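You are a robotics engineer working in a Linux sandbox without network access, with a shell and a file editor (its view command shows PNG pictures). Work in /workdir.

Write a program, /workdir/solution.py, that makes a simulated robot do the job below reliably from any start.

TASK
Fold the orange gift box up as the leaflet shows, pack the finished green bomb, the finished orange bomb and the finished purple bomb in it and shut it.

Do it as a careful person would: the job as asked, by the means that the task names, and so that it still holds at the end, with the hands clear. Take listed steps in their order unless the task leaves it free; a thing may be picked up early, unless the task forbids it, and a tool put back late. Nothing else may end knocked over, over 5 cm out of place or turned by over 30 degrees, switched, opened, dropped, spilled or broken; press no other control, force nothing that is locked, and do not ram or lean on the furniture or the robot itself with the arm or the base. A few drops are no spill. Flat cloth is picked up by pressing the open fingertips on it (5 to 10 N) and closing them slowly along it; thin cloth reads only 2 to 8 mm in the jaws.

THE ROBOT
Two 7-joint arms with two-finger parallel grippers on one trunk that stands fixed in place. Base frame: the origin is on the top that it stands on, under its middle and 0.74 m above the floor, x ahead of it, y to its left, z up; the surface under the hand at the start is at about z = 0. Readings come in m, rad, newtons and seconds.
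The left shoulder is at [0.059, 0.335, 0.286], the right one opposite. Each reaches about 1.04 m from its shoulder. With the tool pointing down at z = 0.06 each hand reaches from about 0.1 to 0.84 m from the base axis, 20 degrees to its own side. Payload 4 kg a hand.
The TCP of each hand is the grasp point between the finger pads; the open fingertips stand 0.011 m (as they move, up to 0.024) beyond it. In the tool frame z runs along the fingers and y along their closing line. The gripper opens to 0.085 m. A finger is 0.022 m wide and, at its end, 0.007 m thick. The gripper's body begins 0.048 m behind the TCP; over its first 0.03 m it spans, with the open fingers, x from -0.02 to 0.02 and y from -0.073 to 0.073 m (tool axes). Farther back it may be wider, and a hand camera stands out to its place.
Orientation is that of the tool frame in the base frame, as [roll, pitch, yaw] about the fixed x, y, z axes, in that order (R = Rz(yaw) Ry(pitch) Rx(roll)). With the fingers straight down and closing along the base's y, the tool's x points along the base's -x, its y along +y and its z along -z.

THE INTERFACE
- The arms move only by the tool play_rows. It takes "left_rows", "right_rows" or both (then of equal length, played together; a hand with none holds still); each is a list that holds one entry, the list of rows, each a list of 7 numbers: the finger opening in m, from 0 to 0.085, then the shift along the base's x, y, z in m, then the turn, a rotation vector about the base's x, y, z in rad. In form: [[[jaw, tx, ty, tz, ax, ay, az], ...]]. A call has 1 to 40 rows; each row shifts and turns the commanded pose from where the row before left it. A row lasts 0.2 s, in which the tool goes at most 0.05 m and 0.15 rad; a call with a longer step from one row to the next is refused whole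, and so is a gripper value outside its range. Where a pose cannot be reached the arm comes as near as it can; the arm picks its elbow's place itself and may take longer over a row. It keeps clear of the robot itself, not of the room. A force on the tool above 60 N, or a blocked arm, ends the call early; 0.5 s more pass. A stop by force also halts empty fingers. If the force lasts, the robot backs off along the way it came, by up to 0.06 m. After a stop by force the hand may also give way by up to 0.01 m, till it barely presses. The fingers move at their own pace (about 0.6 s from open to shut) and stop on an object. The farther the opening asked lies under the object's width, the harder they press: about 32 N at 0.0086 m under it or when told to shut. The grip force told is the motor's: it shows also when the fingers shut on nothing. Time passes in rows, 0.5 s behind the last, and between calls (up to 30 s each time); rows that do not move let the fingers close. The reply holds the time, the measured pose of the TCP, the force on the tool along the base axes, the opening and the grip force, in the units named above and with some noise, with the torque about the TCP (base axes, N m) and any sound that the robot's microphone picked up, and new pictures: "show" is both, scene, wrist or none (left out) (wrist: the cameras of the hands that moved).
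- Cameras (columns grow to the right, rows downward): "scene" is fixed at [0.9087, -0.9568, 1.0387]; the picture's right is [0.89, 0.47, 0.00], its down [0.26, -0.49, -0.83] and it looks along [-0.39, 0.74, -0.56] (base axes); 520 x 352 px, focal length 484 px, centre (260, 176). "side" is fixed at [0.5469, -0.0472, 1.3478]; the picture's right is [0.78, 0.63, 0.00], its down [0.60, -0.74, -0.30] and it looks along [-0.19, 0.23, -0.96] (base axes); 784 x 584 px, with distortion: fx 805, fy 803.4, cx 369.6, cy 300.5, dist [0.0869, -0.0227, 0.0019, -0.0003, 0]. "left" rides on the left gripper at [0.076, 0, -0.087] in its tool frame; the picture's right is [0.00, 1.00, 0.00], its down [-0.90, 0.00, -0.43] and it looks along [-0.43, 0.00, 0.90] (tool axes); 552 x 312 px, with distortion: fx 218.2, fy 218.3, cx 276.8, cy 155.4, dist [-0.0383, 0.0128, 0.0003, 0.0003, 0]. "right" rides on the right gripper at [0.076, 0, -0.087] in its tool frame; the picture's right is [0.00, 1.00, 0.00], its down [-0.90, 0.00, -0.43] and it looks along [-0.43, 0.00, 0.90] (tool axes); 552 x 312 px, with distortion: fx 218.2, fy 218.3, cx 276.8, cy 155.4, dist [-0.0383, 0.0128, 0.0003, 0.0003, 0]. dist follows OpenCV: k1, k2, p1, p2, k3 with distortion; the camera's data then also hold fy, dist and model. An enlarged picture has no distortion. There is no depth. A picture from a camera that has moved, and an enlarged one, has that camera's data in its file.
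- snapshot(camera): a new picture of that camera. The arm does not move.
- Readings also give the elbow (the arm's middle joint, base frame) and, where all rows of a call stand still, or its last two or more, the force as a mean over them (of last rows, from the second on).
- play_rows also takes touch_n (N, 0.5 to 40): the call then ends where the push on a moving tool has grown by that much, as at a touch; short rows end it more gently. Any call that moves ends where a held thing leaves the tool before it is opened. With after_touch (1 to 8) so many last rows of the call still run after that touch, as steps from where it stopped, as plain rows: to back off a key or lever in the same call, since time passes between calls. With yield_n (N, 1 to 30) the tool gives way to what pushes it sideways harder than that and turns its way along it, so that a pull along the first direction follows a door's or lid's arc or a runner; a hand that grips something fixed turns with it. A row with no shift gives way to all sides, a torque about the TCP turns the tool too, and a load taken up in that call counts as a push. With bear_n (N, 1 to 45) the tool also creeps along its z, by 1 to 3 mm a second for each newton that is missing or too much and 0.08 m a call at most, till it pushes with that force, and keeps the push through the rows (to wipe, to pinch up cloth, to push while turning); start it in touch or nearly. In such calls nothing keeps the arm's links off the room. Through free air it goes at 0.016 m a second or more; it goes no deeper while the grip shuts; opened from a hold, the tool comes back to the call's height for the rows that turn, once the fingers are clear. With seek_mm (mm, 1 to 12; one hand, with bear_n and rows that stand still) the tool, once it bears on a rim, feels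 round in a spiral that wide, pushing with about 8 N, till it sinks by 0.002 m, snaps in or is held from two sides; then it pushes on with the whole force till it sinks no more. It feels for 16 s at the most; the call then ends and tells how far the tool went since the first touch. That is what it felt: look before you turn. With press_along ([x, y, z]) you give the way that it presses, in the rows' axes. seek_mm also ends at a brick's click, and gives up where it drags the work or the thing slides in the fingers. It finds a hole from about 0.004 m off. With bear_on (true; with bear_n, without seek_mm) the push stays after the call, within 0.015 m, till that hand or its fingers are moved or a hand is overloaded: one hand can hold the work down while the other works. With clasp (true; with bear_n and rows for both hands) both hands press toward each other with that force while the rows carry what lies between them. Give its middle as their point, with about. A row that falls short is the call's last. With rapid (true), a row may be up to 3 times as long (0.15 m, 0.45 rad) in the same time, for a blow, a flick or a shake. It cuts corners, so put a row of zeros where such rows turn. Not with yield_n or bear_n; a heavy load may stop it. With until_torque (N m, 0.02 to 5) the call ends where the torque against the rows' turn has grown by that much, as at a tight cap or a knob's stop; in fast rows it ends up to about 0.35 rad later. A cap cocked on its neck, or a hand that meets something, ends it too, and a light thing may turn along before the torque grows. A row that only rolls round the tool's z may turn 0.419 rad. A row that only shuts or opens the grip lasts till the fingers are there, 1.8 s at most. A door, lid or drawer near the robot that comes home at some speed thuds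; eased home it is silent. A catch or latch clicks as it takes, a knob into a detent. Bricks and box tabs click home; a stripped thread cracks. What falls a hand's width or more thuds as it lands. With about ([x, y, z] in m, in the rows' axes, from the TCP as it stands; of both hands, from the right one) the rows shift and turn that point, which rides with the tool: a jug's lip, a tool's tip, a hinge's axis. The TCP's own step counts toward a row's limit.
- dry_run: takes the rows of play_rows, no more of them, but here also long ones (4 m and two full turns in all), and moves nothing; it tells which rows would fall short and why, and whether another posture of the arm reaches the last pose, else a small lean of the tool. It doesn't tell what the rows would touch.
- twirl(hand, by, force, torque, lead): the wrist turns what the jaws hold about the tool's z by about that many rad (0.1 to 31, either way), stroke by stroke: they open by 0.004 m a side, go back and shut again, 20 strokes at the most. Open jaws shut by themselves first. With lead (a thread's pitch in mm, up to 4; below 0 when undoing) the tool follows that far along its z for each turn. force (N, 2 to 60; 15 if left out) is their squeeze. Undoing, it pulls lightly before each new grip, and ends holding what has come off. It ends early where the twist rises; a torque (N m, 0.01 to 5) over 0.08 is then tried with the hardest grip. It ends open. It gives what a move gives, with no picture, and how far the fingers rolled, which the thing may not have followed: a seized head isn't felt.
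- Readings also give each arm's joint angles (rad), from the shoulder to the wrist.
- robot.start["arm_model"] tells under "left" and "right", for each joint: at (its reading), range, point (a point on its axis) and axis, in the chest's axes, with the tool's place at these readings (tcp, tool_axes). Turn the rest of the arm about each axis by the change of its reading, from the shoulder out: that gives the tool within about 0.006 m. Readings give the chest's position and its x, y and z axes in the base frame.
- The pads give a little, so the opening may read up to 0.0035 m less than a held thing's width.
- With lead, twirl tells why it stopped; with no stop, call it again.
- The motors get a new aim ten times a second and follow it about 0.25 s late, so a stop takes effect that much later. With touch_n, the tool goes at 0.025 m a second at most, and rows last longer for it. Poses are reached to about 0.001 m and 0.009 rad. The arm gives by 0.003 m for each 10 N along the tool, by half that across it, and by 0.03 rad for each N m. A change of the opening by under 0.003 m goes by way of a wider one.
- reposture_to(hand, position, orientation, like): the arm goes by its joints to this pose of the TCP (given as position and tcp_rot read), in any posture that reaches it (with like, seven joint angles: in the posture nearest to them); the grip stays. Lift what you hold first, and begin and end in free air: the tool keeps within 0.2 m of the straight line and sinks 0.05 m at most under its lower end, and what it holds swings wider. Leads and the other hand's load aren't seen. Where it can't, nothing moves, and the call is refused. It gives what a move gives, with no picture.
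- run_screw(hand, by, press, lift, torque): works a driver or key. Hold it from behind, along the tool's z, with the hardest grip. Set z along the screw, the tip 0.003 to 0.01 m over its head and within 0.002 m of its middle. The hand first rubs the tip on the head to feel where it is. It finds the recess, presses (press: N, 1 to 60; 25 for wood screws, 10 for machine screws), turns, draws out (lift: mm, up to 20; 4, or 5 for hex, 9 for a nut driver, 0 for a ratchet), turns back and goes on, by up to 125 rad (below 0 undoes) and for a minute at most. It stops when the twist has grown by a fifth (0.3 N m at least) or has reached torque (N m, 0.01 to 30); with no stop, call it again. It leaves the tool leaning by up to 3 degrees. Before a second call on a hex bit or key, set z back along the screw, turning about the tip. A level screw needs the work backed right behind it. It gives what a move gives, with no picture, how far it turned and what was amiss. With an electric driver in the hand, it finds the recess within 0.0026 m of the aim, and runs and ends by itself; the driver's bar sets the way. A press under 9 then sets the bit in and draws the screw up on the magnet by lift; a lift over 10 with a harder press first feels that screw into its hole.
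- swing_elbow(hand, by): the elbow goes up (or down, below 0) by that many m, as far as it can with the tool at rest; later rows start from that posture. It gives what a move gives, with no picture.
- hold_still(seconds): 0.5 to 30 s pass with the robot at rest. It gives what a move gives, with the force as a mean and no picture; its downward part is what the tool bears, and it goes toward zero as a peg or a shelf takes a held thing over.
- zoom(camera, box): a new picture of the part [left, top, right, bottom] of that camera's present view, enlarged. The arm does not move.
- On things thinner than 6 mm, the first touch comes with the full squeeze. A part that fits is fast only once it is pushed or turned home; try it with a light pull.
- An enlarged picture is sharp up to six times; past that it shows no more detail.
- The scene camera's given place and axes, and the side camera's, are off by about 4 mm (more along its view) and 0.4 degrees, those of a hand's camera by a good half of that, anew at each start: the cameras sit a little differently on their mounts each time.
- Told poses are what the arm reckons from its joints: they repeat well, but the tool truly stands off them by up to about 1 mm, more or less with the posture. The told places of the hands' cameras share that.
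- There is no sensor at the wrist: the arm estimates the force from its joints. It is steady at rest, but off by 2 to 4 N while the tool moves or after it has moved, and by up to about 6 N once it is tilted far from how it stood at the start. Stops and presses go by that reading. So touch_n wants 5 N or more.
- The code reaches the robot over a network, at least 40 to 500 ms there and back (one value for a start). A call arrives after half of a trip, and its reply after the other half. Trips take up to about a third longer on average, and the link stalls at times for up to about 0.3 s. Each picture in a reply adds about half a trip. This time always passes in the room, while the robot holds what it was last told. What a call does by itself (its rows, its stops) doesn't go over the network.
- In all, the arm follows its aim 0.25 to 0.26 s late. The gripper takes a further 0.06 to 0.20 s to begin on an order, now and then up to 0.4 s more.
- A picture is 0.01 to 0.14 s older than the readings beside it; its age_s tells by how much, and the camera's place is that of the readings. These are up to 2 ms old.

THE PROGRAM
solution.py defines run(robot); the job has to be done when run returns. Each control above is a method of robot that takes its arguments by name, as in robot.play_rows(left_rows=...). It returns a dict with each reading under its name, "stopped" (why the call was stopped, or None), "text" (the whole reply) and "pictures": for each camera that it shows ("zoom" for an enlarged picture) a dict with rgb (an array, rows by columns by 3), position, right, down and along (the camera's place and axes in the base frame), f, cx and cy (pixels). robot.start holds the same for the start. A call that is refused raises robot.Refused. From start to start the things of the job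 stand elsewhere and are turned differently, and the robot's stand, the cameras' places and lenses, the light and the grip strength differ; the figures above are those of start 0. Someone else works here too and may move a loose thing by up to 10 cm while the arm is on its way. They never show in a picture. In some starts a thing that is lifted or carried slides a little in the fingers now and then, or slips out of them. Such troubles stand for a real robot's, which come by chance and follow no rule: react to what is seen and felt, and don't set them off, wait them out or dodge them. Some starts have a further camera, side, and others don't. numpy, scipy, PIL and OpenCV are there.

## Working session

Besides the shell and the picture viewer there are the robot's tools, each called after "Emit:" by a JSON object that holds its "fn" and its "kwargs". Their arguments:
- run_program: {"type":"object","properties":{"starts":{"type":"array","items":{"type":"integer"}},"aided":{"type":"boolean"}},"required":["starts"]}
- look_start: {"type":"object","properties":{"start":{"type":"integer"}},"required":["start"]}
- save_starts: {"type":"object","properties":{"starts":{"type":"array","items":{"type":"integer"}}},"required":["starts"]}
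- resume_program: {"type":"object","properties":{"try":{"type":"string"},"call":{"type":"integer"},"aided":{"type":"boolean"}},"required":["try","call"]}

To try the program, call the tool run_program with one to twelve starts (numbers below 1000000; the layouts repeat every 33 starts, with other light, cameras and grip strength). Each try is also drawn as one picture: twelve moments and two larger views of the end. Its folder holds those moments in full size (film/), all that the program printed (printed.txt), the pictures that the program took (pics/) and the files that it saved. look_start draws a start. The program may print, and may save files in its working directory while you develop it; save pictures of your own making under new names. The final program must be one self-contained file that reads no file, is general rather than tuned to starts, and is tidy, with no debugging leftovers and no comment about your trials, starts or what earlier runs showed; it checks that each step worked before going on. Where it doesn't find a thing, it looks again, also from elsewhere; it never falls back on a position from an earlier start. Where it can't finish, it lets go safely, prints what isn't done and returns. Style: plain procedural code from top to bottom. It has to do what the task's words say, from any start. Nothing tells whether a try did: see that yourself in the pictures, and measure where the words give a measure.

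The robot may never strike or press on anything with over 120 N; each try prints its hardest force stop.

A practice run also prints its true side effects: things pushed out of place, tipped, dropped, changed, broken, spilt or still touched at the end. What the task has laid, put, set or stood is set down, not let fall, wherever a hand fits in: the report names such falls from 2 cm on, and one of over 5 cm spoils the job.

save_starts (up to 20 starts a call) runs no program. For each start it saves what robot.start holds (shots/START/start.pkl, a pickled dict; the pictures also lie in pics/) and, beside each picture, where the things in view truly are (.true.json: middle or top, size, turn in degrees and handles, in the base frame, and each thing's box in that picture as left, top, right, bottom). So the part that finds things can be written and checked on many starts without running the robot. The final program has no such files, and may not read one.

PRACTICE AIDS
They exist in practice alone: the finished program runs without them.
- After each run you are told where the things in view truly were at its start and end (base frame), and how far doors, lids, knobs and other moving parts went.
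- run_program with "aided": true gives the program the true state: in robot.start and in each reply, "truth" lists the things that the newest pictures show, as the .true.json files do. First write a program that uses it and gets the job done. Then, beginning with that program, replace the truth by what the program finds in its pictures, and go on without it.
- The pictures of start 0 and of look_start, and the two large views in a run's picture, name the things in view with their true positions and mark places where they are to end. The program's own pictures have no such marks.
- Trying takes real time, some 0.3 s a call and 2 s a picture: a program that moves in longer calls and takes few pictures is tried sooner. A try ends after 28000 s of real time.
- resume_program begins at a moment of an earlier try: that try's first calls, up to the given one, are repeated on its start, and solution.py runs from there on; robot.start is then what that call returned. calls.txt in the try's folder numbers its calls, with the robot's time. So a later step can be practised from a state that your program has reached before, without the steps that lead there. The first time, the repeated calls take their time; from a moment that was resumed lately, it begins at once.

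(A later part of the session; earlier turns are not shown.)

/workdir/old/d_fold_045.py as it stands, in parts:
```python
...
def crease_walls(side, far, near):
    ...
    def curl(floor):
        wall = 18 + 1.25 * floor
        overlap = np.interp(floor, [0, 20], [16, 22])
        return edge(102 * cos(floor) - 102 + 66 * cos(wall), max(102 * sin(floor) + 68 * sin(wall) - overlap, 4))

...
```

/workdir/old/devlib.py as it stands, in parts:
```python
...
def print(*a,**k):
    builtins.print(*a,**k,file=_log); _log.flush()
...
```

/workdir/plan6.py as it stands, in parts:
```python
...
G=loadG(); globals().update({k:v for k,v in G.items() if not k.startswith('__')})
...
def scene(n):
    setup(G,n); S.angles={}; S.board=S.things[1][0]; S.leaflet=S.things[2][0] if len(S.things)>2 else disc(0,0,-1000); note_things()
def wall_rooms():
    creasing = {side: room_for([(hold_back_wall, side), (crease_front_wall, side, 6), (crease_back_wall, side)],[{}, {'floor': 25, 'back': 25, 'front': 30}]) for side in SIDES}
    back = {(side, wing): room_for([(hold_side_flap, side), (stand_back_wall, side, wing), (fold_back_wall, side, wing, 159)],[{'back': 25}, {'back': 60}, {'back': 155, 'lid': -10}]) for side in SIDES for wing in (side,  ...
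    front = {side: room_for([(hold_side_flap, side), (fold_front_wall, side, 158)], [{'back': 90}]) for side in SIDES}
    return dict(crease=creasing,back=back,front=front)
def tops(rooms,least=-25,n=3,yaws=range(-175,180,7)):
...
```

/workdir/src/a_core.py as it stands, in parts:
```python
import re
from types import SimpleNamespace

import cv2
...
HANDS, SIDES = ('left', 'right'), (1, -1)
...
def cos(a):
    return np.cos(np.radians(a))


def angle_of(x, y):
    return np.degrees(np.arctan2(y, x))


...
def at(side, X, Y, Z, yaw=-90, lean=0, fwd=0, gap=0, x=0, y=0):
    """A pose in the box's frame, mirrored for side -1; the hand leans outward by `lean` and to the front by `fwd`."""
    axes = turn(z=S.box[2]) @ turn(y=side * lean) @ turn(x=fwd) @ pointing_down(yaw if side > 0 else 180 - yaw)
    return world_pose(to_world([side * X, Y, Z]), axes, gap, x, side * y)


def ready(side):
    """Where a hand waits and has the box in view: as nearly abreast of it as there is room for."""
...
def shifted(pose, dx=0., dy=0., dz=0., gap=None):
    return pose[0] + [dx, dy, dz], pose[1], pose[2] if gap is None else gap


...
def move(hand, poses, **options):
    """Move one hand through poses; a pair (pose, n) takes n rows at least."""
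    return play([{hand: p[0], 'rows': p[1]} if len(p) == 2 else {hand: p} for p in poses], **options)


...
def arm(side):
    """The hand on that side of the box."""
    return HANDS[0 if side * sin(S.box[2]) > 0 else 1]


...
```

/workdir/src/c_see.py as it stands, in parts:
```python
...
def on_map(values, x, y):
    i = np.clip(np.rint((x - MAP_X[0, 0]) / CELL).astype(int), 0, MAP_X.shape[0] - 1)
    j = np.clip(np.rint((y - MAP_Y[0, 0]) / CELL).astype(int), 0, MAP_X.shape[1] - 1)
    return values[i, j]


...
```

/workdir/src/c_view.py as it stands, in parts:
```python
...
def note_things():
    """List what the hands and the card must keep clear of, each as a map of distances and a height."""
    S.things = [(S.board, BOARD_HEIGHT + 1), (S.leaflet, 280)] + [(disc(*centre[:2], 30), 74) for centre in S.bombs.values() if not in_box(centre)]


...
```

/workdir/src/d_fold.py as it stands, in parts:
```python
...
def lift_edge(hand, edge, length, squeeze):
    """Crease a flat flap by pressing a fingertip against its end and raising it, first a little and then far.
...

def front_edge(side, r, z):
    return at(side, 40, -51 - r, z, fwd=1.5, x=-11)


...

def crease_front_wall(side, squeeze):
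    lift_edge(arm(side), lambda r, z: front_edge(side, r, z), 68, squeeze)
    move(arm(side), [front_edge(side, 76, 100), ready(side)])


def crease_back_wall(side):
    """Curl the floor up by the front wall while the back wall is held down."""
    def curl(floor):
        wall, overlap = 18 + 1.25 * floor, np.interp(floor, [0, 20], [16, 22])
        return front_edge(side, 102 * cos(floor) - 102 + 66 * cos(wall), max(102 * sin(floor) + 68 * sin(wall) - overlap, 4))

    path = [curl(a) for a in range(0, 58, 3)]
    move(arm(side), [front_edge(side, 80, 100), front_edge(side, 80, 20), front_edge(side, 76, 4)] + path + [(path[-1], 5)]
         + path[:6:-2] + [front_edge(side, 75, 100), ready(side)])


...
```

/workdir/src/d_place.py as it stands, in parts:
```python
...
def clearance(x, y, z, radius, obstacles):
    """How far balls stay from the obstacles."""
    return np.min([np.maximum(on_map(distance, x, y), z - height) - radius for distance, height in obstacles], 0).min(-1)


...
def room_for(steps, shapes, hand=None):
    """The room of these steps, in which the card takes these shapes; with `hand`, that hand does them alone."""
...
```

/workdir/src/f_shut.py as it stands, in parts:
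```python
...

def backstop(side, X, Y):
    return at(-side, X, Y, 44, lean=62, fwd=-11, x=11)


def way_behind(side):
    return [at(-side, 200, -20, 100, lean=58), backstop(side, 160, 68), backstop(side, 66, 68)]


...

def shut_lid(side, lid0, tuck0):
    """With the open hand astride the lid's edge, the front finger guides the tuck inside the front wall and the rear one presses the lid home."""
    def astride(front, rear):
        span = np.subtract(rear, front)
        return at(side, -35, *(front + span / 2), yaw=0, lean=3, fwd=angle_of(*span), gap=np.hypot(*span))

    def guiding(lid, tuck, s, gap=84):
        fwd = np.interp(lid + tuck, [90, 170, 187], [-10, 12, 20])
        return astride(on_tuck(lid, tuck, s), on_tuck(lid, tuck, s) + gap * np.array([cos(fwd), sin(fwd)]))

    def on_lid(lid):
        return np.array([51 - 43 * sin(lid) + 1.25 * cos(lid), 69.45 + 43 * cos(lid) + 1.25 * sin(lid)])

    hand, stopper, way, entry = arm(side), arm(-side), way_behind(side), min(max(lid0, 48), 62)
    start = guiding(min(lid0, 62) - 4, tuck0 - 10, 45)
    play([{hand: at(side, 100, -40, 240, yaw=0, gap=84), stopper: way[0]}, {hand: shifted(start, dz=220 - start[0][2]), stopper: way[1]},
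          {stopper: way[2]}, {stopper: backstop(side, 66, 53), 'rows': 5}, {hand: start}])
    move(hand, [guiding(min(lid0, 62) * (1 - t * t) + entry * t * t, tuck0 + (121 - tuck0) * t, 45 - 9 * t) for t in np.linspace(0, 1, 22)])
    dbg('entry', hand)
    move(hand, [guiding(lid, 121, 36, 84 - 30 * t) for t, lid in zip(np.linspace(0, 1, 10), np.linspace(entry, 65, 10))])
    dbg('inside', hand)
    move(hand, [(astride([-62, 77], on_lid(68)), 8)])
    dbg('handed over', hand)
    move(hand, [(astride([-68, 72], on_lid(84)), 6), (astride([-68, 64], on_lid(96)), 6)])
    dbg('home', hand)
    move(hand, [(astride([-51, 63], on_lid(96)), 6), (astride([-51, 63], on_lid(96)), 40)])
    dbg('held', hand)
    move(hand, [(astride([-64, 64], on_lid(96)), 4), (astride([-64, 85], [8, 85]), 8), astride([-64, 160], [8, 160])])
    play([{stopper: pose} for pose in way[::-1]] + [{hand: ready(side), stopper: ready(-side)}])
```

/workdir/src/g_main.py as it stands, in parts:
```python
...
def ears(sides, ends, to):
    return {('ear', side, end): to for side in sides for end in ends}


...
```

```bash
cd /workdir && python3 - <<'EOF'
p='src/d_place.py'; s=open(p).read()
s=s.replace('''    """How far balls stay from the obstacles."""
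    return np.min([np.maximum(on_map(distance, x, y), z - height) - radius for distance, height in obstacles], 0).min(-1)''',
'''    """How far balls stay from the obstacles; heights are known better and count more."""
    return np.min([np.maximum(on_map(distance, x, y) - radius, 3 * (z - height - radius)) for distance, height in obstacles], 0).min(-1)''')
open(p,'w').write(s)

p='src/d_fold.py'; s=open(p).read()
s=s.replace('''def front_edge(side, r, z):
    return at(side, 40, -51 - r, z, fwd=1.5, x=-11)''','''def front_edge(side, camera, r, z):
    """The finger against the front wall's end, with the hand's camera to the front (1) or to the back (-1)."""
    return at(side, 40, -51 - r, z, -90 * camera, fwd=1.5, x=-11 * camera)''')
s=s.replace('''def crease_front_wall(side, squeeze):
    lift_edge(arm(side), lambda r, z: front_edge(side, r, z), 68, squeeze)
    move(arm(side), [front_edge(side, 76, 100), ready(side)])''','''def crease_front_wall(side, camera, squeeze):
    edge = partial(front_edge, side, camera)
    lift_edge(arm(side), edge, 68, squeeze)
    move(arm(side), [edge(76, 100), ready(side)])''')
s=s.replace('''def crease_back_wall(side):''','''def crease_back_wall(side, camera):''')
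s=s.replace('''        return front_edge(side, 102 * cos(floor) - 102''','''        return edge(102 * cos(floor) - 102''')
s=s.replace('''    path = [curl(a) for a in range(0, 58, 3)]
    move(arm(side), [front_edge(side, 80, 100), front_edge(side, 80, 20), front_edge(side, 76, 4)] + path + [(path[-1], 5)]
         + path[:6:-2] + [front_edge(side, 75, 100), ready(side)])''','''    edge = partial(front_edge, side, camera)
    path = [curl(a) for a in range(0, 58, 3)]
    move(arm(side), [edge(80, 100), edge(80, 20), edge(76, 4)] + path + [(path[-1], 5)] + path[:6:-2] + [edge(75, 100), ready(side)])''')
open(p,'w').write(s)

p='src/a_core.py'; s=open(p).read()
s=s.replace("import re\n","import re\nfrom functools import partial\n")
open(p,'w').write(s)

p='src/f_shut.py'; s=open(p).read()
s=s.replace("lean=62, fwd=-11, x=11)","lean=LEAN, fwd=-11, x=11)").replace("def backstop(","LEAN=50\ndef backstop(")
s=s.replace("[at(-side, 200, -20, 100, lean=58), backstop(side, 160, 68), backstop(side, 66, 68)]","[shifted(backstop(side, 135, 68), dz=110), backstop(side, 130, 68), backstop(side, 66, 68)]")
s=s.replace("def shut_lid(side, lid0, tuck0):","def shut_lid(side, yaw, lid0, tuck0):")
s=s.replace("yaw=0, lean=3, fwd=angle_of(*span)","yaw, lean=3, fwd=angle_of(*span)")
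s=s.replace("at(side, 100, -40, 240, yaw=0, gap=84)","at(side, 100, -40, 240, yaw, gap=84)")
open(p,'w').write(s)
EOF
sed -i 's/creasing = {side: room_for(\[(hold_back_wall, side), (crease_front_wall, side, 6), (crease_back_wall, side)\]/creasing = {(side,c): room_for([(hold_back_wall, side), (crease_front_wall, side,c, 6), (crease_back_wall, side,c)]/; s/.front.: 30}\]) for side in SIDES}/"front": 30}]) for side in SIDES for c in SIDES}/' plan6.py
cat > plan7.py <<'EOF'
from plan6 import *
for n in map(int,sys.argv[1:]):
    scene(n); R=wall_rooms(); print('layout',n,S.box.round())
    tops({k:R[k] for k in('crease','back')},n=2)
    S.bombs={}; note_things()
    S.angles={'front':90,'back':90,**ears(SIDES,(1,-1),90),**{(k,s):90 for k in('outer','top','inner') for s in SIDES},('wing',1):100,('wing',-1):100,'lid':-25,'tuck':45}
    for G['LEAN'] in (62,48):
        print(G['LEAN']); tops({'shut':{(side,yaw): room_for([(bend_lid, side, -28, 45), (shut_lid, side,yaw, 25, 68)], [S.angles]) for side in SIDES for yaw in(0,180)}},n=4,least=0)
EOF
(python3 plan7.py 14 25 18 > o1.txt 2>&1 & python3 plan7.py 29 30 10 > o2.txt 2>&1; wait); cat o1.txt o2.txt | cut -c1-200
```

```text
layout 14 [ 204. -101.   58.]
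   [ 251. -134.  -98.] m22 crease(-1, -1)  | back(1, -1) 
   [317. -67. 152.] m-1 crease(1, 1) table6 card15@(-116 -117 1)>B | back(-1, -1) table6 card15@(-116 -117 1)>B arm-0@(188 -0 28) l L250 ball9@(297 25 197)>T arm-1@(-54 26 58) r L339
62
   [284. -17. -78.] m63 shut(-1, 180) 
   [326.   9. 137.] m46 shut(1, 180) 
   [ 212. -163.   17.] m34 shut(1, 0) 
   [230.  28. 152.] m26 shut(1, 180) 
48
   [284. -17. -78.] m63 shut(-1, 180) 
   [ 299.  -53. -133.] m56 shut(1, 180) 
   [323. -64.  42.] m52 shut(-1, 180) 
   [335.  12. 133.] m44 shut(1, 180) 
layout 25 [168. -54.  68.]
   [ 248. -134.  -98.] m20 crease(-1, -1)  | back(1, -1) 
   [ 197.  -67. -166.] m-2 crease(1, 1) card-1@(-238 -46 1)>B ball-0@(82 -126 73)>f arms-2@(40 -139 124) | back(-1, -1) card-1@(-238 -46 1)>B arm5@(188 -0 28) r L255 arm1@(-119 229 214) l L719
62
   [263. -59. -84.] m49 shut(-1, 180) 
   [ 212. -163.   17.] m34 shut(1, 0) 
   [299. -28. 138.] m29 shut(1, 180) 
   [ 266.  -83. -136.] m29 shut(1, 180) 
48
   [263. -59. -84.] m49 shut(-1, 180) 
   [ 269.  -95. -142.] m37 shut(1, 180) 
   [ 311. -117.   47.] m35 shut(-1, 180) 
   [239.  81. -89.] m33 shut(1, 180) 
layout 18 [138.  99. -89.]
   [431. 370.  91.] m36 crease(1, 1)  | back(-1, -1) 
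   [299. 311. -70.] m30 crease(1, 1)  | back(-1, -1) 
62
   [470. 395.  63.] m60 shut(1, 0) 
   [311. 236. 112.] m47 shut(1, 180) 
   [ 380.  413. -142.] m54 shut(-1, 0) 
   [248.  73. -91.] m39 shut(1, 180) 
48
   [467. 390.  63.] m54 shut(1, 0) 
   [ 380.  413. -145.] m58 shut(-1, 0) 
   [323. 241. 114.] m52 shut(1, 180) 
   [248.  73. -91.] m39 shut(1, 180) 
layout 29 [ 231. -112.   67.]
   [ 257. -126.  -98.] m26 crease(-1, -1)  | back(1, -1) 
   [356. -95.  40.] m-1 crease(1, 1) table18 card-1@(157 181 1)>B arm0@(10 100 35) r L250 | back(-1, -1) table-1 card8@(151 86 17)>B arm8@(-114 217 38) r L300 ball-1@(-124 275 93)>T
62
   [293.  -9. -71.] m63 shut(-1, 180) 
   [326.  22. 138.] m49 shut(1, 180) 
   [ 326.  -64. -124.] m50 shut(1, 180) 
   [ 224. -139.   23.] m34 shut(1, 0) 
48
   [293.  -9. -71.] m63 shut(-1, 180) 
   [ 308.  -50. -131.] m59 shut(1, 180) 
   [329. -70.  42.] m55 shut(-1, 180) 
   [338.  14. 133.] m46 shut(1, 180) 
layout 30 [141.  80. -81.]
   [ 491. -363.  -67.] m6 crease(1, 1) card6@(-140 -109 1)>B arm6@(18 100 121) l L714 | back(1, -1) card6@(-140 -109 1)>B ball7@(-152 229 257)>L
   [179.  25. -23.] m-1 crease(-1, 1) card-1@(-140 -75 92)>T arm8@(-40 -143 44) l L434 ball1@(-82 -126 73)>f arms-0@(-10 100 35) | back(1, 1) card-1@(-143 -76 75)>T arm2@(-188 0 28) l L252 ball11@(-21
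62
   [212. 154. 161.] m34 shut(-1, 0) 
   [ 533. -291.  116.] m34 shut(-1, 0) 
   [ 494. -341.  -26.] m35 shut(1, 0) 
   [275. 266. 124.] m30 shut(1, 180) 
48
   [ 482. -366.  119.] m57 shut(-1, 0) 
   [ 470. -392.  -30.] m48 shut(1, 0) 
   [278. 272. 126.] m32 shut(1, 180) 
   [212. 160. 163.] m35 shut(-1, 0) 
layout 10 [ 182. -135.  119.]
   [ 263. -198.  -76.] m18 crease(-1, -1)  | back(-1, -1) 
   [ 263. -353. -114.] m2 crease(-1, -1) table3 ball3@(2 -140 88)>A arms10@(-10 100 35) | back(1, 1) table7 card2@(60 -144 124)>A
62
   [281. -86. -77.] m47 shut(-1, 180) 
   [ 242. -163.   17.] m34 shut(1, 0) 
   [ 278. -243.   67.] m33 shut(-1, 180) 
   [ 260.  -67. -131.] m29 shut(1, 180) 
48
   [281. -86. -77.] m47 shut(-1, 180) 
   [ 209. -158.   18.] m34 shut(1, 0) 
   [ 278. -240.   67.] m35 shut(-1, 180) 
   [ 260.  -67. -131.] m29 shut(1, 180) 
```

```bash
cd /workdir && wc -l src/*.py && cat src/g_main.py
```

```text
  278 src/a_core.py
   74 src/b_model.py
   26 src/c_see.py
  274 src/c_track.py
  148 src/c_view.py
  229 src/d_fold.py
  366 src/d_place.py
   42 src/dev.py
  146 src/e_pack.py
   68 src/f_shut.py
  241 src/g_main.py
 1892 total


# ---------------------------------------------------------------- the job

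def held(hold, steps, hoped):
    """Hold the box down, see where exactly it lies, do the steps, let go and see whether the creases have come to the hoped angles."""
    before = S.box
    hold[0](*hold[1:])
    S.hoped = {'floor': 0} if angle('floor') > 4 else {}
    look([other(S.holder[0])])
    if apart(before, S.box) > 11:
        raise Failed('the box is no longer where it was')
    S.hoped = hoped
    for step, *arguments in steps:
        step(*arguments)
    let_go()
    look()


def withdraw():
    """Draw the hands back and up: first the working one, opened a little, then the one that holds the box down."""
    holder, S.holder = S.holder and S.holder[0], None
    for hand in sorted(HANDS, key=lambda hand: hand == holder):
        for away in (lambda pose: pose, lambda pose: backed(pose, 70 * (pose[0][2] < 200)), high, high):
            sync(hand)
            try:
                move(hand, [(away(shifted(S.aim[hand], gap=min(measured(hand)[2] + 4 * (hand != holder), 85))), 3)], step=15, roughly=True)
            except Failed as why:
                dbg_log('withdraw', hand, why)
                continue
    go_home()


def until(done, what, attempt, tries=4):
    """Repeat an attempt, which is told its number, until its result is seen. Places where an arm fell short are shunned meanwhile."""
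    for number in range(tries):
        if done():
            break
        try:
            attempt(number)
        except Failed as why:
            print(f'Trouble in {what}: {why}')
            dbg('FAILED %s: %s' % (what, why))
            S.too_tight += [S.box] * ('reach' in str(why))
            withdraw()
            look_from_above()
        dbg('== ' + what)
    S.too_tight = []
    if not done():
        raise Failed(what)


def ears(sides, ends, to):
    return {('ear', side, end): to for side in sides for end in ends}


def on_both_sides(rooms, work):
    """Do some work on one side of the box and on the other, first where there is more room."""
    first = roomiest(rooms)
    work(first)
    work(-first)


def raise_walls():
    """Crease the front and the back wall and stand them up, each from the side that has more room."""
    creasing = {side: room_for([(hold_back_wall, side), (crease_front_wall, side, 6), (crease_back_wall, side)],
                               [{}, {'floor': 25, 'back': 25, 'front': 30}]) for side in SIDES}
    back = {(side, wing): room_for([(hold_side_flap, side), (stand_back_wall, side, wing), (fold_back_wall, side, wing, 159)],
                                   [{'back': 25}, {'back': 60}, {'back': 155, 'lid': -10}]) for side in SIDES for wing in (side, -side)}
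    front = {side: room_for([(hold_side_flap, side), (fold_front_wall, side, 158)], [{'back': 90}]) for side in SIDES}

    def side_for(stages, slack=14):
        make_room(all_of([any_of(rooms.values()) for rooms in stages]), slack)
        return roomiest(stages[0])

    def front_crease(number):
        side = side_for([creasing, back], 5)
        held((hold_back_wall, side), [(crease_front_wall, side, 6 + 1.5 * number)], {'front': 19})

    def back_crease(number):
        side = side_for([creasing, back])
        held((hold_back_wall, side), [(crease_back_wall, side)], {'front': 22, 'back': 23, 'floor': 23})

    def back_wall(number):
        side, wing = side_for([back])
        steps = [(stand_back_wall, side, wing)] * int(angle('back') < 50) + [(fold_back_wall, side, wing, 158 + 2 * number)]
        dbg('back wall %d %d' % (side, wing))
        held((hold_side_flap, side), steps, {'back': 92, 'lid': 0, **ears(SIDES, [1], -22)})

    def front_wall(number):
        S.angles['floor'] = 0
        side = side_for([front], 8)
        held((hold_side_flap, side), [(fold_front_wall, side, 157 + 2 * number)], {'front': 89, **ears(SIDES, [-1], -13)})

    until(lambda: angle('front') > 9, 'creasing the front wall', front_crease, 6)
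    until(lambda: angle('back') > 11, 'creasing the back wall', back_crease)
    until(lambda: angle('back') > 86.5, 'standing the back wall up', back_wall)
    until(lambda: angle('front') > 82, 'standing the front wall up', front_wall)


def turn_ears_in():
    def room(side):
        return room_for([(hold_floor, side), (fold_ears, side, {1: 165, -1: 165})], [S.angles])

    def work(side):
        def open_ends():
            return [end for end in (1, -1) if angle(('ear', side, end)) < 78]

        def attempt(number):
            make_room(room(side))
            held((hold_floor, side), [(fold_ears, side, {end: 165 + 3 * number for end in open_ends()})],
                 {'front': 84, 'back': 83, **ears([side], (1, -1), 93)})

        until(lambda: not open_ends(), 'turning the ears in', attempt)

    on_both_sides({side: room(side) for side in SIDES}, work)


def side_wall_room(side):
    return room_for([(hold_floor, side, 36, 16, 4), (crease_side, side, 7), (square_front_wall, side), (square_back_wall, side, 88),
                     (roll_side, side, False), (seat_tab, side)], [S.angles, {**S.angles, ('outer', side): 50}])


def make_side_wall(side):
    """Crease a side flap, set the front and back wall upright for it, and roll it over the ears until it is locked."""
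    hold, room, outer, top, inner = (hold_floor, side, 36, 16, 4), side_wall_room(side), ('outer', side), ('top', side), ('inner', side)
    wall, seatings = {outer: 90, top: 84, inner: 95}, []

    def crease(number):
        make_room(room)
        held(hold, [(crease_side, side, 7 + 1.5 * number)], {outer: 12, top: 3, inner: 3})

    def walls_square():
        return angle('front') > 85.5 and abs(angle('back') - 88.7) < 2.6

    def square(number):
        make_room(room, 14)
        aim = 88.5 + number * (2 if angle('back') < 88.7 else -4)
        held(hold, [(square_front_wall, side)] * int(angle('front') < 87) + [(square_back_wall, side, aim)], {'front': 89, 'back': 89})

    def standing():
        return angle(outer) > 80 and angle(top) + angle(inner) > 150

    def roll(number):
        for count in range(3):
            if not standing() and (not walls_square() or number + count == 0 and angle(('outer', -side)) < 80):
                square(count)
        make_room(room, 14)
        seatings.append(standing())
        held(hold, [(straddle_side, side) if standing() else (roll_side, side, angle(top) + angle(inner) > 60), (seat_tab, side)], wall)

    until(lambda: folded(S.angles)[inner][:, 2].max() > 22, 'creasing a side flap', crease, 5)
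    until(lambda: standing() and (S.clicked or sum(seatings) > 1), 'rolling a side wall', roll, 5)
    S.angles.update(wall)


def turn_wings_in():
    def room(side):
        return room_for([(hold_floor, side, 22, 50), (fold_wing, side, 171)], [S.angles])

    def work(side):
        def attempt(number):
            make_room(room(side))
            held((hold_floor, side, 22, 50), [(fold_wing, side, 171 + 2 * number)], {('wing', side): 100})

        until(lambda: angle(('wing', side)) > 80, 'turning a wing in', attempt)

    on_both_sides({side: room(side) for side in SIDES}, work)


def bend_tuck():
    def attempt(number):
        rooms = {side: room_for([(hold_floor, side, 22, 50), (crease_tuck, side)], [S.angles, {**S.angles, 'lid': -58}]) for side in SIDES}
        make_room(any_of(rooms.values()))
        side = roomiest(rooms)
        held((hold_floor, side, 22, 50), [(crease_tuck, side)], {'back': 87, 'lid': -24, 'tuck': 45})

    until(lambda: angle('tuck') > 28, 'creasing the tuck', attempt, 3)


def shutting_rooms():
    return {side: room_for([(bend_lid, side, -28, 45), (shut_lid, side, 25, 68)], [S.angles]) for side in SIDES}


def pack_bombs():
    """Pack the bombs, if possible at a place where the box can also be shut."""
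    for colour, place in (('green', 1), ('orange', -1), ('purple', 0)):
        def attempt(number):
            if number:
                find_again(colour)
            if not in_box(S.bombs[colour]):
                room = packing_room()
                both = all_of([room, any_of(shutting_rooms().values())])
                make_room(both if len(S.bombs) == 3 and best_place(both)[1] > 12 else room)
            pack(colour, place)

        until(lambda: colour not in S.bombs, f'packing the {colour} bomb', attempt, 7)


def shut_box():
    def lid():
        return angle('lid') + angle('back') - 90

    def side_for(slack):
        make_room(any_of(rooms.values()), slack)
        return roomiest(rooms)

    def bend(number):
        side = side_for(8)
        S.hoped = {'back': 90, 'lid': 28, 'tuck': 68}
        bend_lid(side, lid(), angle('tuck'))
        look()

    def shut(number):
        until(lambda: lid() > 8 and angle('tuck') > 55, 'bending the lid forward', bend, 3)
        side = side_for(14)
        S.hoped = {'lid': 90, 'tuck': 88}
        shut_lid(side, lid(), angle('tuck'))
        look()

    rooms = shutting_rooms()
    until(lambda: lid() > 83, 'shutting the lid', shut)


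def run(robot):
    begin(robot)
    try:
        go_home()
        survey()
        raise_walls()
        turn_ears_in()
        on_both_sides({side: side_wall_room(side) for side in SIDES}, make_side_wall)
        turn_wings_in()
        bend_tuck()
        pack_bombs()
        shut_box()
        print('The box is folded, packed and shut.')
    except Failed as why:
        print('Not done:', why, 'and all that follows it.')
        withdraw()
    dbg_end()
```

```bash
cd /workdir && cat src/a_core.py src/b_model.py
```

```text
import re
from functools import partial
from types import SimpleNamespace

import cv2
import numpy as np
from scipy import ndimage, optimize
from scipy.spatial.transform import Rotation

HANDS, SIDES = ('left', 'right'), (1, -1)
SHOULDER = {'left': np.array([60., 330., 286.]), 'right': np.array([60., -330., 286.])}
UPPER_ARM, FOREARM, WRIST_BACK = 421., 314., 309.5
BOMB_RADIUS, BOARD_HEIGHT = 25.5, 12.
CRUISE = 300.  # the TCP's height at which a hand and its load pass over the open lid

# The robot, its latest readings, the hands' commanded poses and what is known of the scene.
S = SimpleNamespace(robot=None, last=None, aim={}, holder=None, clicked=False, rehearsal=None, too_tight=[],
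                    box=None, angles={}, hoped={}, mounts={}, bombs={}, table=None, board=None, leaflet=None, things=[])


class Failed(Exception):
    """A step could not be done."""


# ---------------------------------------------------------------- geometry (mm and degrees)

def sin(a):
    return np.sin(np.radians(a))


def cos(a):
    return np.cos(np.radians(a))


def angle_of(x, y):
    return np.degrees(np.arctan2(y, x))


def wrap(a):
    return (a + 180) % 360 - 180


def turn(x=0., y=0., z=0.):
    return cv2.Rodrigues(np.radians([x, y, z]))[0]


def pointing_down(yaw):
    return np.array([[cos(yaw), sin(yaw), 0], [sin(yaw), -cos(yaw), 0], [0, 0, -1.]])


def to_world(points, box=None):
    x, y, yaw = S.box if box is None else box
    return np.asarray(points, float) @ turn(z=yaw).T + [x, y, 0]


def to_box(points, box=None):
    x, y, yaw = S.box if box is None else box
    return (np.asarray(points, float) - [x, y, 0]) @ turn(z=yaw)


def angle(crease):
    return S.angles.get(crease, 0)


def tip_length(gap):
    """How far the fingertips stand beyond the TCP."""
    return 24 - np.sqrt(57 ** 2 - 5 ** 2) + np.sqrt(57 ** 2 - (gap / 2 - 5) ** 2)


def world_pose(point, axes, gap=0., x=0., y=0.):
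    """The pose (TCP, axes, opening) that puts the point (x, y) of the fingertips' plane at `point`."""
    return np.asarray(point, float) - axes @ [x, y, tip_length(gap)], axes, gap


def at(side, X, Y, Z, yaw=-90, lean=0, fwd=0, gap=0, x=0, y=0):
    """A pose in the box's frame, mirrored for side -1; the hand leans outward by `lean` and to the front by `fwd`."""
    axes = turn(z=S.box[2]) @ turn(y=side * lean) @ turn(x=fwd) @ pointing_down(yaw if side > 0 else 180 - yaw)
    return world_pose(to_world([side * X, Y, Z]), axes, gap, x, side * y)


def ready(side):
    """Where a hand waits and has the box in view: as nearly abreast of it as there is room for."""
    def swung(by):
        place, axes, gap = at(side, 200, -50, 230, yaw=-20, lean=20, gap=85)
        return to_world(turn(z=-side * by) @ to_box(place)), turn(z=-side * by) @ axes, gap

    if S.rehearsal is not None:
        return ()
    return max(map(swung, (0, 12, -12, 24, 36, -24, 48, 60, -40, -56)),
               key=lambda pose: min(hand_room(arm(side), *pose[:2], S.things + ROBOT_PARTS), pose[0][0] - 150, 10))


def backed(pose, distance):
    """The pose drawn back along the fingers."""
    return pose[0] - distance * pose[1][:, 2], pose[1], pose[2]


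def shifted(pose, dx=0., dy=0., dz=0., gap=None):
    return pose[0] + [dx, dy, dz], pose[1], pose[2] if gap is None else gap


def high(pose):
    return shifted(pose, dz=max(CRUISE - pose[0][2], 0))


# ---------------------------------------------------------------- motion

def call(control, **arguments):
    try:
        S.last = control(**arguments)
    except S.robot.Refused as why:
        raise Failed(str(why)) from None
    S.clicked |= 'click' in S.last['text']
    dbg_note(S.last)


def measured(hand):
    axes = Rotation.from_euler('xyz', S.last[hand + '_tcp_rot']).as_matrix()
    return 1000 * np.array(S.last[hand + '_position']), axes, 1000 * S.last[hand + '_finger_gap']


def tip(hand):
    """Where the fingertips' middle is, in the box's frame."""
    place, axes, gap = measured(hand)
    return to_box(place + axes[:, 2] * tip_length(gap))


def force(hand):
    return np.array(S.last[hand + '_contact_force']) @ turn(z=S.box[2])


def sync(hand):
    place, axes, gap = measured(hand)
    S.aim[hand] = place, axes, S.aim[hand][2] if hand in S.aim else min(max(gap, 0), 85)


def split(hand, pose):
    """A pose's tilt (a rotation vector) and yaw, the yaw unwound as the wrist has to hold it."""
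    place, axes, _ = pose
    yaw = angle_of(axes[0, 0] - axes[1, 1], axes[1, 0] + axes[0, 1])
    reach = place - WRIST_BACK * axes[:, 2] - SHOULDER[hand]
    outward = angle_of(reach[0], reach[1])
    tilt = Rotation.from_matrix(axes @ pointing_down(yaw).T).as_rotvec(degrees=True)
    return tilt, outward + wrap(yaw - outward)


def rows_for(keys, step):
    """Rows that take the hands through keys: dicts of hand -> pose, with 'rows' for a least number of rows."""
    hands = [hand for hand in HANDS if any(hand in key for key in keys)]
    rows, owners = {hand: [] for hand in hands}, []
    now = {hand: S.aim[hand] for hand in hands}
    for index, key in enumerate(keys):
        count, ends = key.get('rows', 1), {}
        for hand in hands:
            a, b = now[hand], key.get(hand, now[hand])
            (tilt_a, yaw_a), (tilt_b, yaw_b) = split(hand, a), split(hand, b)
            ends[hand] = a, b, tilt_a, tilt_b, yaw_a, yaw_b
            swing = np.linalg.norm(tilt_b - tilt_a) + abs(yaw_b - yaw_a)
            count = max(count, int(np.ceil(max(np.linalg.norm(b[0] - a[0]) / key.get('step', step), swing / 8) - 1e-6)))
        for hand in hands:
            a, b, tilt_a, tilt_b, yaw_a, yaw_b = ends[hand]
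            before = a[1]
            for t in np.arange(1, count + 1) / count:
                axes = turn(*(tilt_a + t * (tilt_b - tilt_a))) @ pointing_down(yaw_a + t * (yaw_b - yaw_a))
                gap = np.clip(a[2] + t * (b[2] - a[2]), 0, 85)
                spin = Rotation.from_matrix(axes @ before.T).as_rotvec()
                rows[hand].append([float(v) for v in (gap / 1000, *(b[0] - a[0]) / count / 1000, *spin)])
                before = axes
            now[hand] = b
        owners += [index] * count
    return rows, now, owners


def play(keys, step=40, carrying=False, roughly=False, **options):
    """Move through the keys. Returns whether a touch (or the loss of what is carried) ended the move; fails on other stops."""
    if S.rehearsal is not None:
        S.rehearsal += keys
        return False
    rows, ends, owners = rows_for(keys, step)
    for first in range(0, len(owners), 40):
        call(S.robot.play_rows, **{hand + '_rows': [rows[hand][first:first + 40]] for hand in rows}, **options)
        why = S.last['stopped'] or ('a pose is out of reach' if 'short by' in S.last['text'] else None)
        if not why:
            continue
        dbg_stop(why)
        for hand in rows:
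            sync(hand)
        if roughly and not S.last['stopped']:
            return False
        if 'held thing' in why and not carrying:
            row = re.search(r'row (\d+)', why)
            done = owners[min(first + (int(row.group(1)) - 1 if row else 0), len(owners) - 1)]
            goals = {hand: pose for key in keys[:done + 1] for hand, pose in key.items() if hand in HANDS}
            return play([{**keys[done], **goals}] + keys[done + 1:], step, False, roughly, **options)
        if 'held thing' in why or 'changed by' in why:
            return True
        raise Failed(why)
    S.aim.update(ends)
    return False


def move(hand, poses, **options):
    """Move one hand through poses; a pair (pose, n) takes n rows at least."""
    return play([{hand: p[0], 'rows': p[1]} if len(p) == 2 else {hand: p} for p in poses], **options)


def travel(goals):
    """Bring hands to their poses, over the top of all that stands on the table."""
    if S.rehearsal is not None:
        return
    far = [hand for hand in goals if np.linalg.norm((goals[hand][0] - S.aim[hand][0])[:2]) > 50]
    if far:
        play([{hand: high(poses[hand]) for hand in far} for poses in (S.aim, goals)], roughly=True)
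    if any(not np.allclose(a, b, atol=0.01) for hand in goals for a, b in zip(goals[hand], S.aim[hand])):
        play([goals])


def wait(seconds):
    if S.rehearsal is None:
        call(S.robot.hold_still, seconds=seconds)


def touch(hand, pose, newtons=6):
    """Creep toward the pose until something is felt; tells whether it was."""
    return move(hand, [pose], step=2, touch_n=newtons)


def hold_down(hand, pose, way, newtons=35):
    """Come by way of some poses, press the card onto the table and keep pressing while the other hand works."""
    move(hand, way + [backed(pose, 16)])
    if S.rehearsal is not None:
        S.rehearsal += [{'pressed': pose[0] + pose[1] @ [0, y * pose[2] / 2, 24]} for y in (1, -1)]
        return
    if not touch(hand, backed(pose, -12)):
        raise Failed('the card was not felt under the hand')
    still = [[S.aim[hand][2] / 1000] + [0.] * 6] * 6
    call(S.robot.play_rows, **{hand + '_rows': [still]}, bear_n=newtons, bear_on=True, press_along=[0, 0, -1])
    sync(hand)
    S.holder = hand, way
    dbg('hold', hand)


def let_go():
    """Take the pressing hand off the card and back the way it came."""
    if S.holder:
        (hand, way), S.holder = S.holder, None
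        move(hand, [(shifted(S.aim[hand], dz=20), 3)])
        sync(hand)
        move(hand, way[::-1] + [ready(1 if hand == arm(1) else -1)])


def begin(robot):
    S.robot, S.last, S.aim = robot, robot.start, {}
    for hand in HANDS:
        sync(hand)


def arm(side):
    """The hand on that side of the box."""
    return HANDS[0 if side * sin(S.box[2]) > 0 else 1]


def other(hand):
    return HANDS[hand == 'left']


def go_home():
    """Bring each hand in front of its shoulder, with the elbow up and the wrist in the middle of its range."""
    for hand in sorted(HANDS, key=lambda hand: abs(measured(hand)[0][1] - SHOULDER[hand][1])):
        for x, y, z in ((0.38, 1, 0.32), (0.38, 1.4, 0.38), (0.45, 0.8, 0.42)):
            try:
                call(S.robot.reposture_to, hand=hand, position=[x, y * SHOULDER[hand][1] / 1000, z], orientation=[np.pi, 0., 0.],
                     like=[0., 0.1, 0., 1.65, 0., 1.4, 0.])
                break
            except Failed as why:
                dbg_log('home refused', hand, why)
                continue
        sync(hand)


# ---------------------------------------------------------------- the box's shape

HALF_CARD = 1.25


def make_panels():
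    """The blank's panels: name -> (parent, a point on the crease, the crease's axis, outline), as the blank lies flat.

    The floor's own angle is its tilt off the table, which it has while the creased back wall lies flat."""
    def both(points):
        return points + [(-x, y) for x, y in points[::-1]]

    panels = {
        'floor': (None, (0, 51), (-1, 0), both([(107, -51), (107, 51)])),
        'front': ('floor', (0, -51), (-1, 0), both([(104, -119.4), (104, -51)])),
        'back': ('floor', (0, 51), (1, 0), both([(104, 51), (104, 119.2)])),
        'lid': ('back', (0, 119.2), (1, 0), both([(98.5, 119.2), (98.5, 218.1)])),
        'tuck': ('lid', (0, 218.1), (1, 0), both([(93, 218.1), (93, 260), (87.2, 275.8), (72, 282.4)]))}
    ear = [(104, 54), (151.3, 54), (151.3, 101), (129, 116.6), (104, 116.6)]
    wing = [(96.3, 124), (104, 124.5), (126.5, 132.5), (145, 148.5), (157.3, 169), (157.3, 193), (99, 214), (96.3, 214)]
    for side in (1, -1):
        for name, parent, crease, outline in (
                (('ear', side, 1), 'back', 104, ear),
                (('ear', side, -1), 'front', 104, [(x, -y) for x, y in ear]),
                (('wing', side), 'lid', 96.3, wing),
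                (('outer', side), 'floor', 107, [(107, -52), (175.5, -52), (175.5, 52), (107, 52)]),
                (('top', side), ('outer', side), 175.5, [(175.5, -49), (181.4, -49), (181.4, 49), (175.5, 49)]),
                (('inner', side), ('top', side), 181.4, [(181.4, -48.4), (248.8, -45.4), (248.8, 45.4), (181.4, 48.4)])):
            panels[name] = parent, (side * crease, 0), (0, -side), [(side * x, y) for x, y in outline]
    return panels


PANELS = make_panels()


def frames(angles):
    """Each panel's axes and shift from the flat blank to the box's frame, with the creases at these angles."""
    placed = {None: (np.eye(3), np.array([0, 0, HALF_CARD]))}
    for name, (parent, point, axis, _) in PANELS.items():
        axes, shift = placed[parent]
        if angles.get(name):
            bend, point = turn(*np.multiply(axis, angles[name])), np.array([*point, 0.])
            axes, shift = axes @ bend, shift + axes @ (point - bend @ point)
        placed[name] = axes, shift
    return np.array([placed[name][0] for name in PANELS]), np.array([placed[name][1] for name in PANELS])


def folded(angles):
    """Each panel's outline in the box's frame."""
    return {name: np.array(PANELS[name][3]) @ axes[:, :2].T + shift for name, axes, shift in zip(PANELS, *frames(angles))}


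def hangs_on(panel, crease):
    return panel is not None and (panel == crease or hangs_on(PANELS[panel][0], crease))


def along_outline(outline, spacing):
    """Points along a closed outline, and the direction of the edge at each."""
    points, directions = [], []
    for a, b in zip(outline, np.roll(outline, -1, 0)):
        length = np.linalg.norm(b - a)
        count = max(round(length / spacing), 1)
        points.append(a + (np.arange(count)[:, None] + 0.5) / count * (b - a))
        directions.append(np.tile((b - a) / length, (count, 1)))
    return np.concatenate(points), np.concatenate(directions)


def placed_at(points, boxes):
    """Points of the box's frame in the base frame, for many poses of the box at once."""
    c, s = cos(boxes[:, 2:]), sin(boxes[:, 2:])
    X, Y = points[:, 0], points[:, 1]
    return boxes[:, :1] + c * X - s * Y, boxes[:, 1:2] + s * X + c * Y
```

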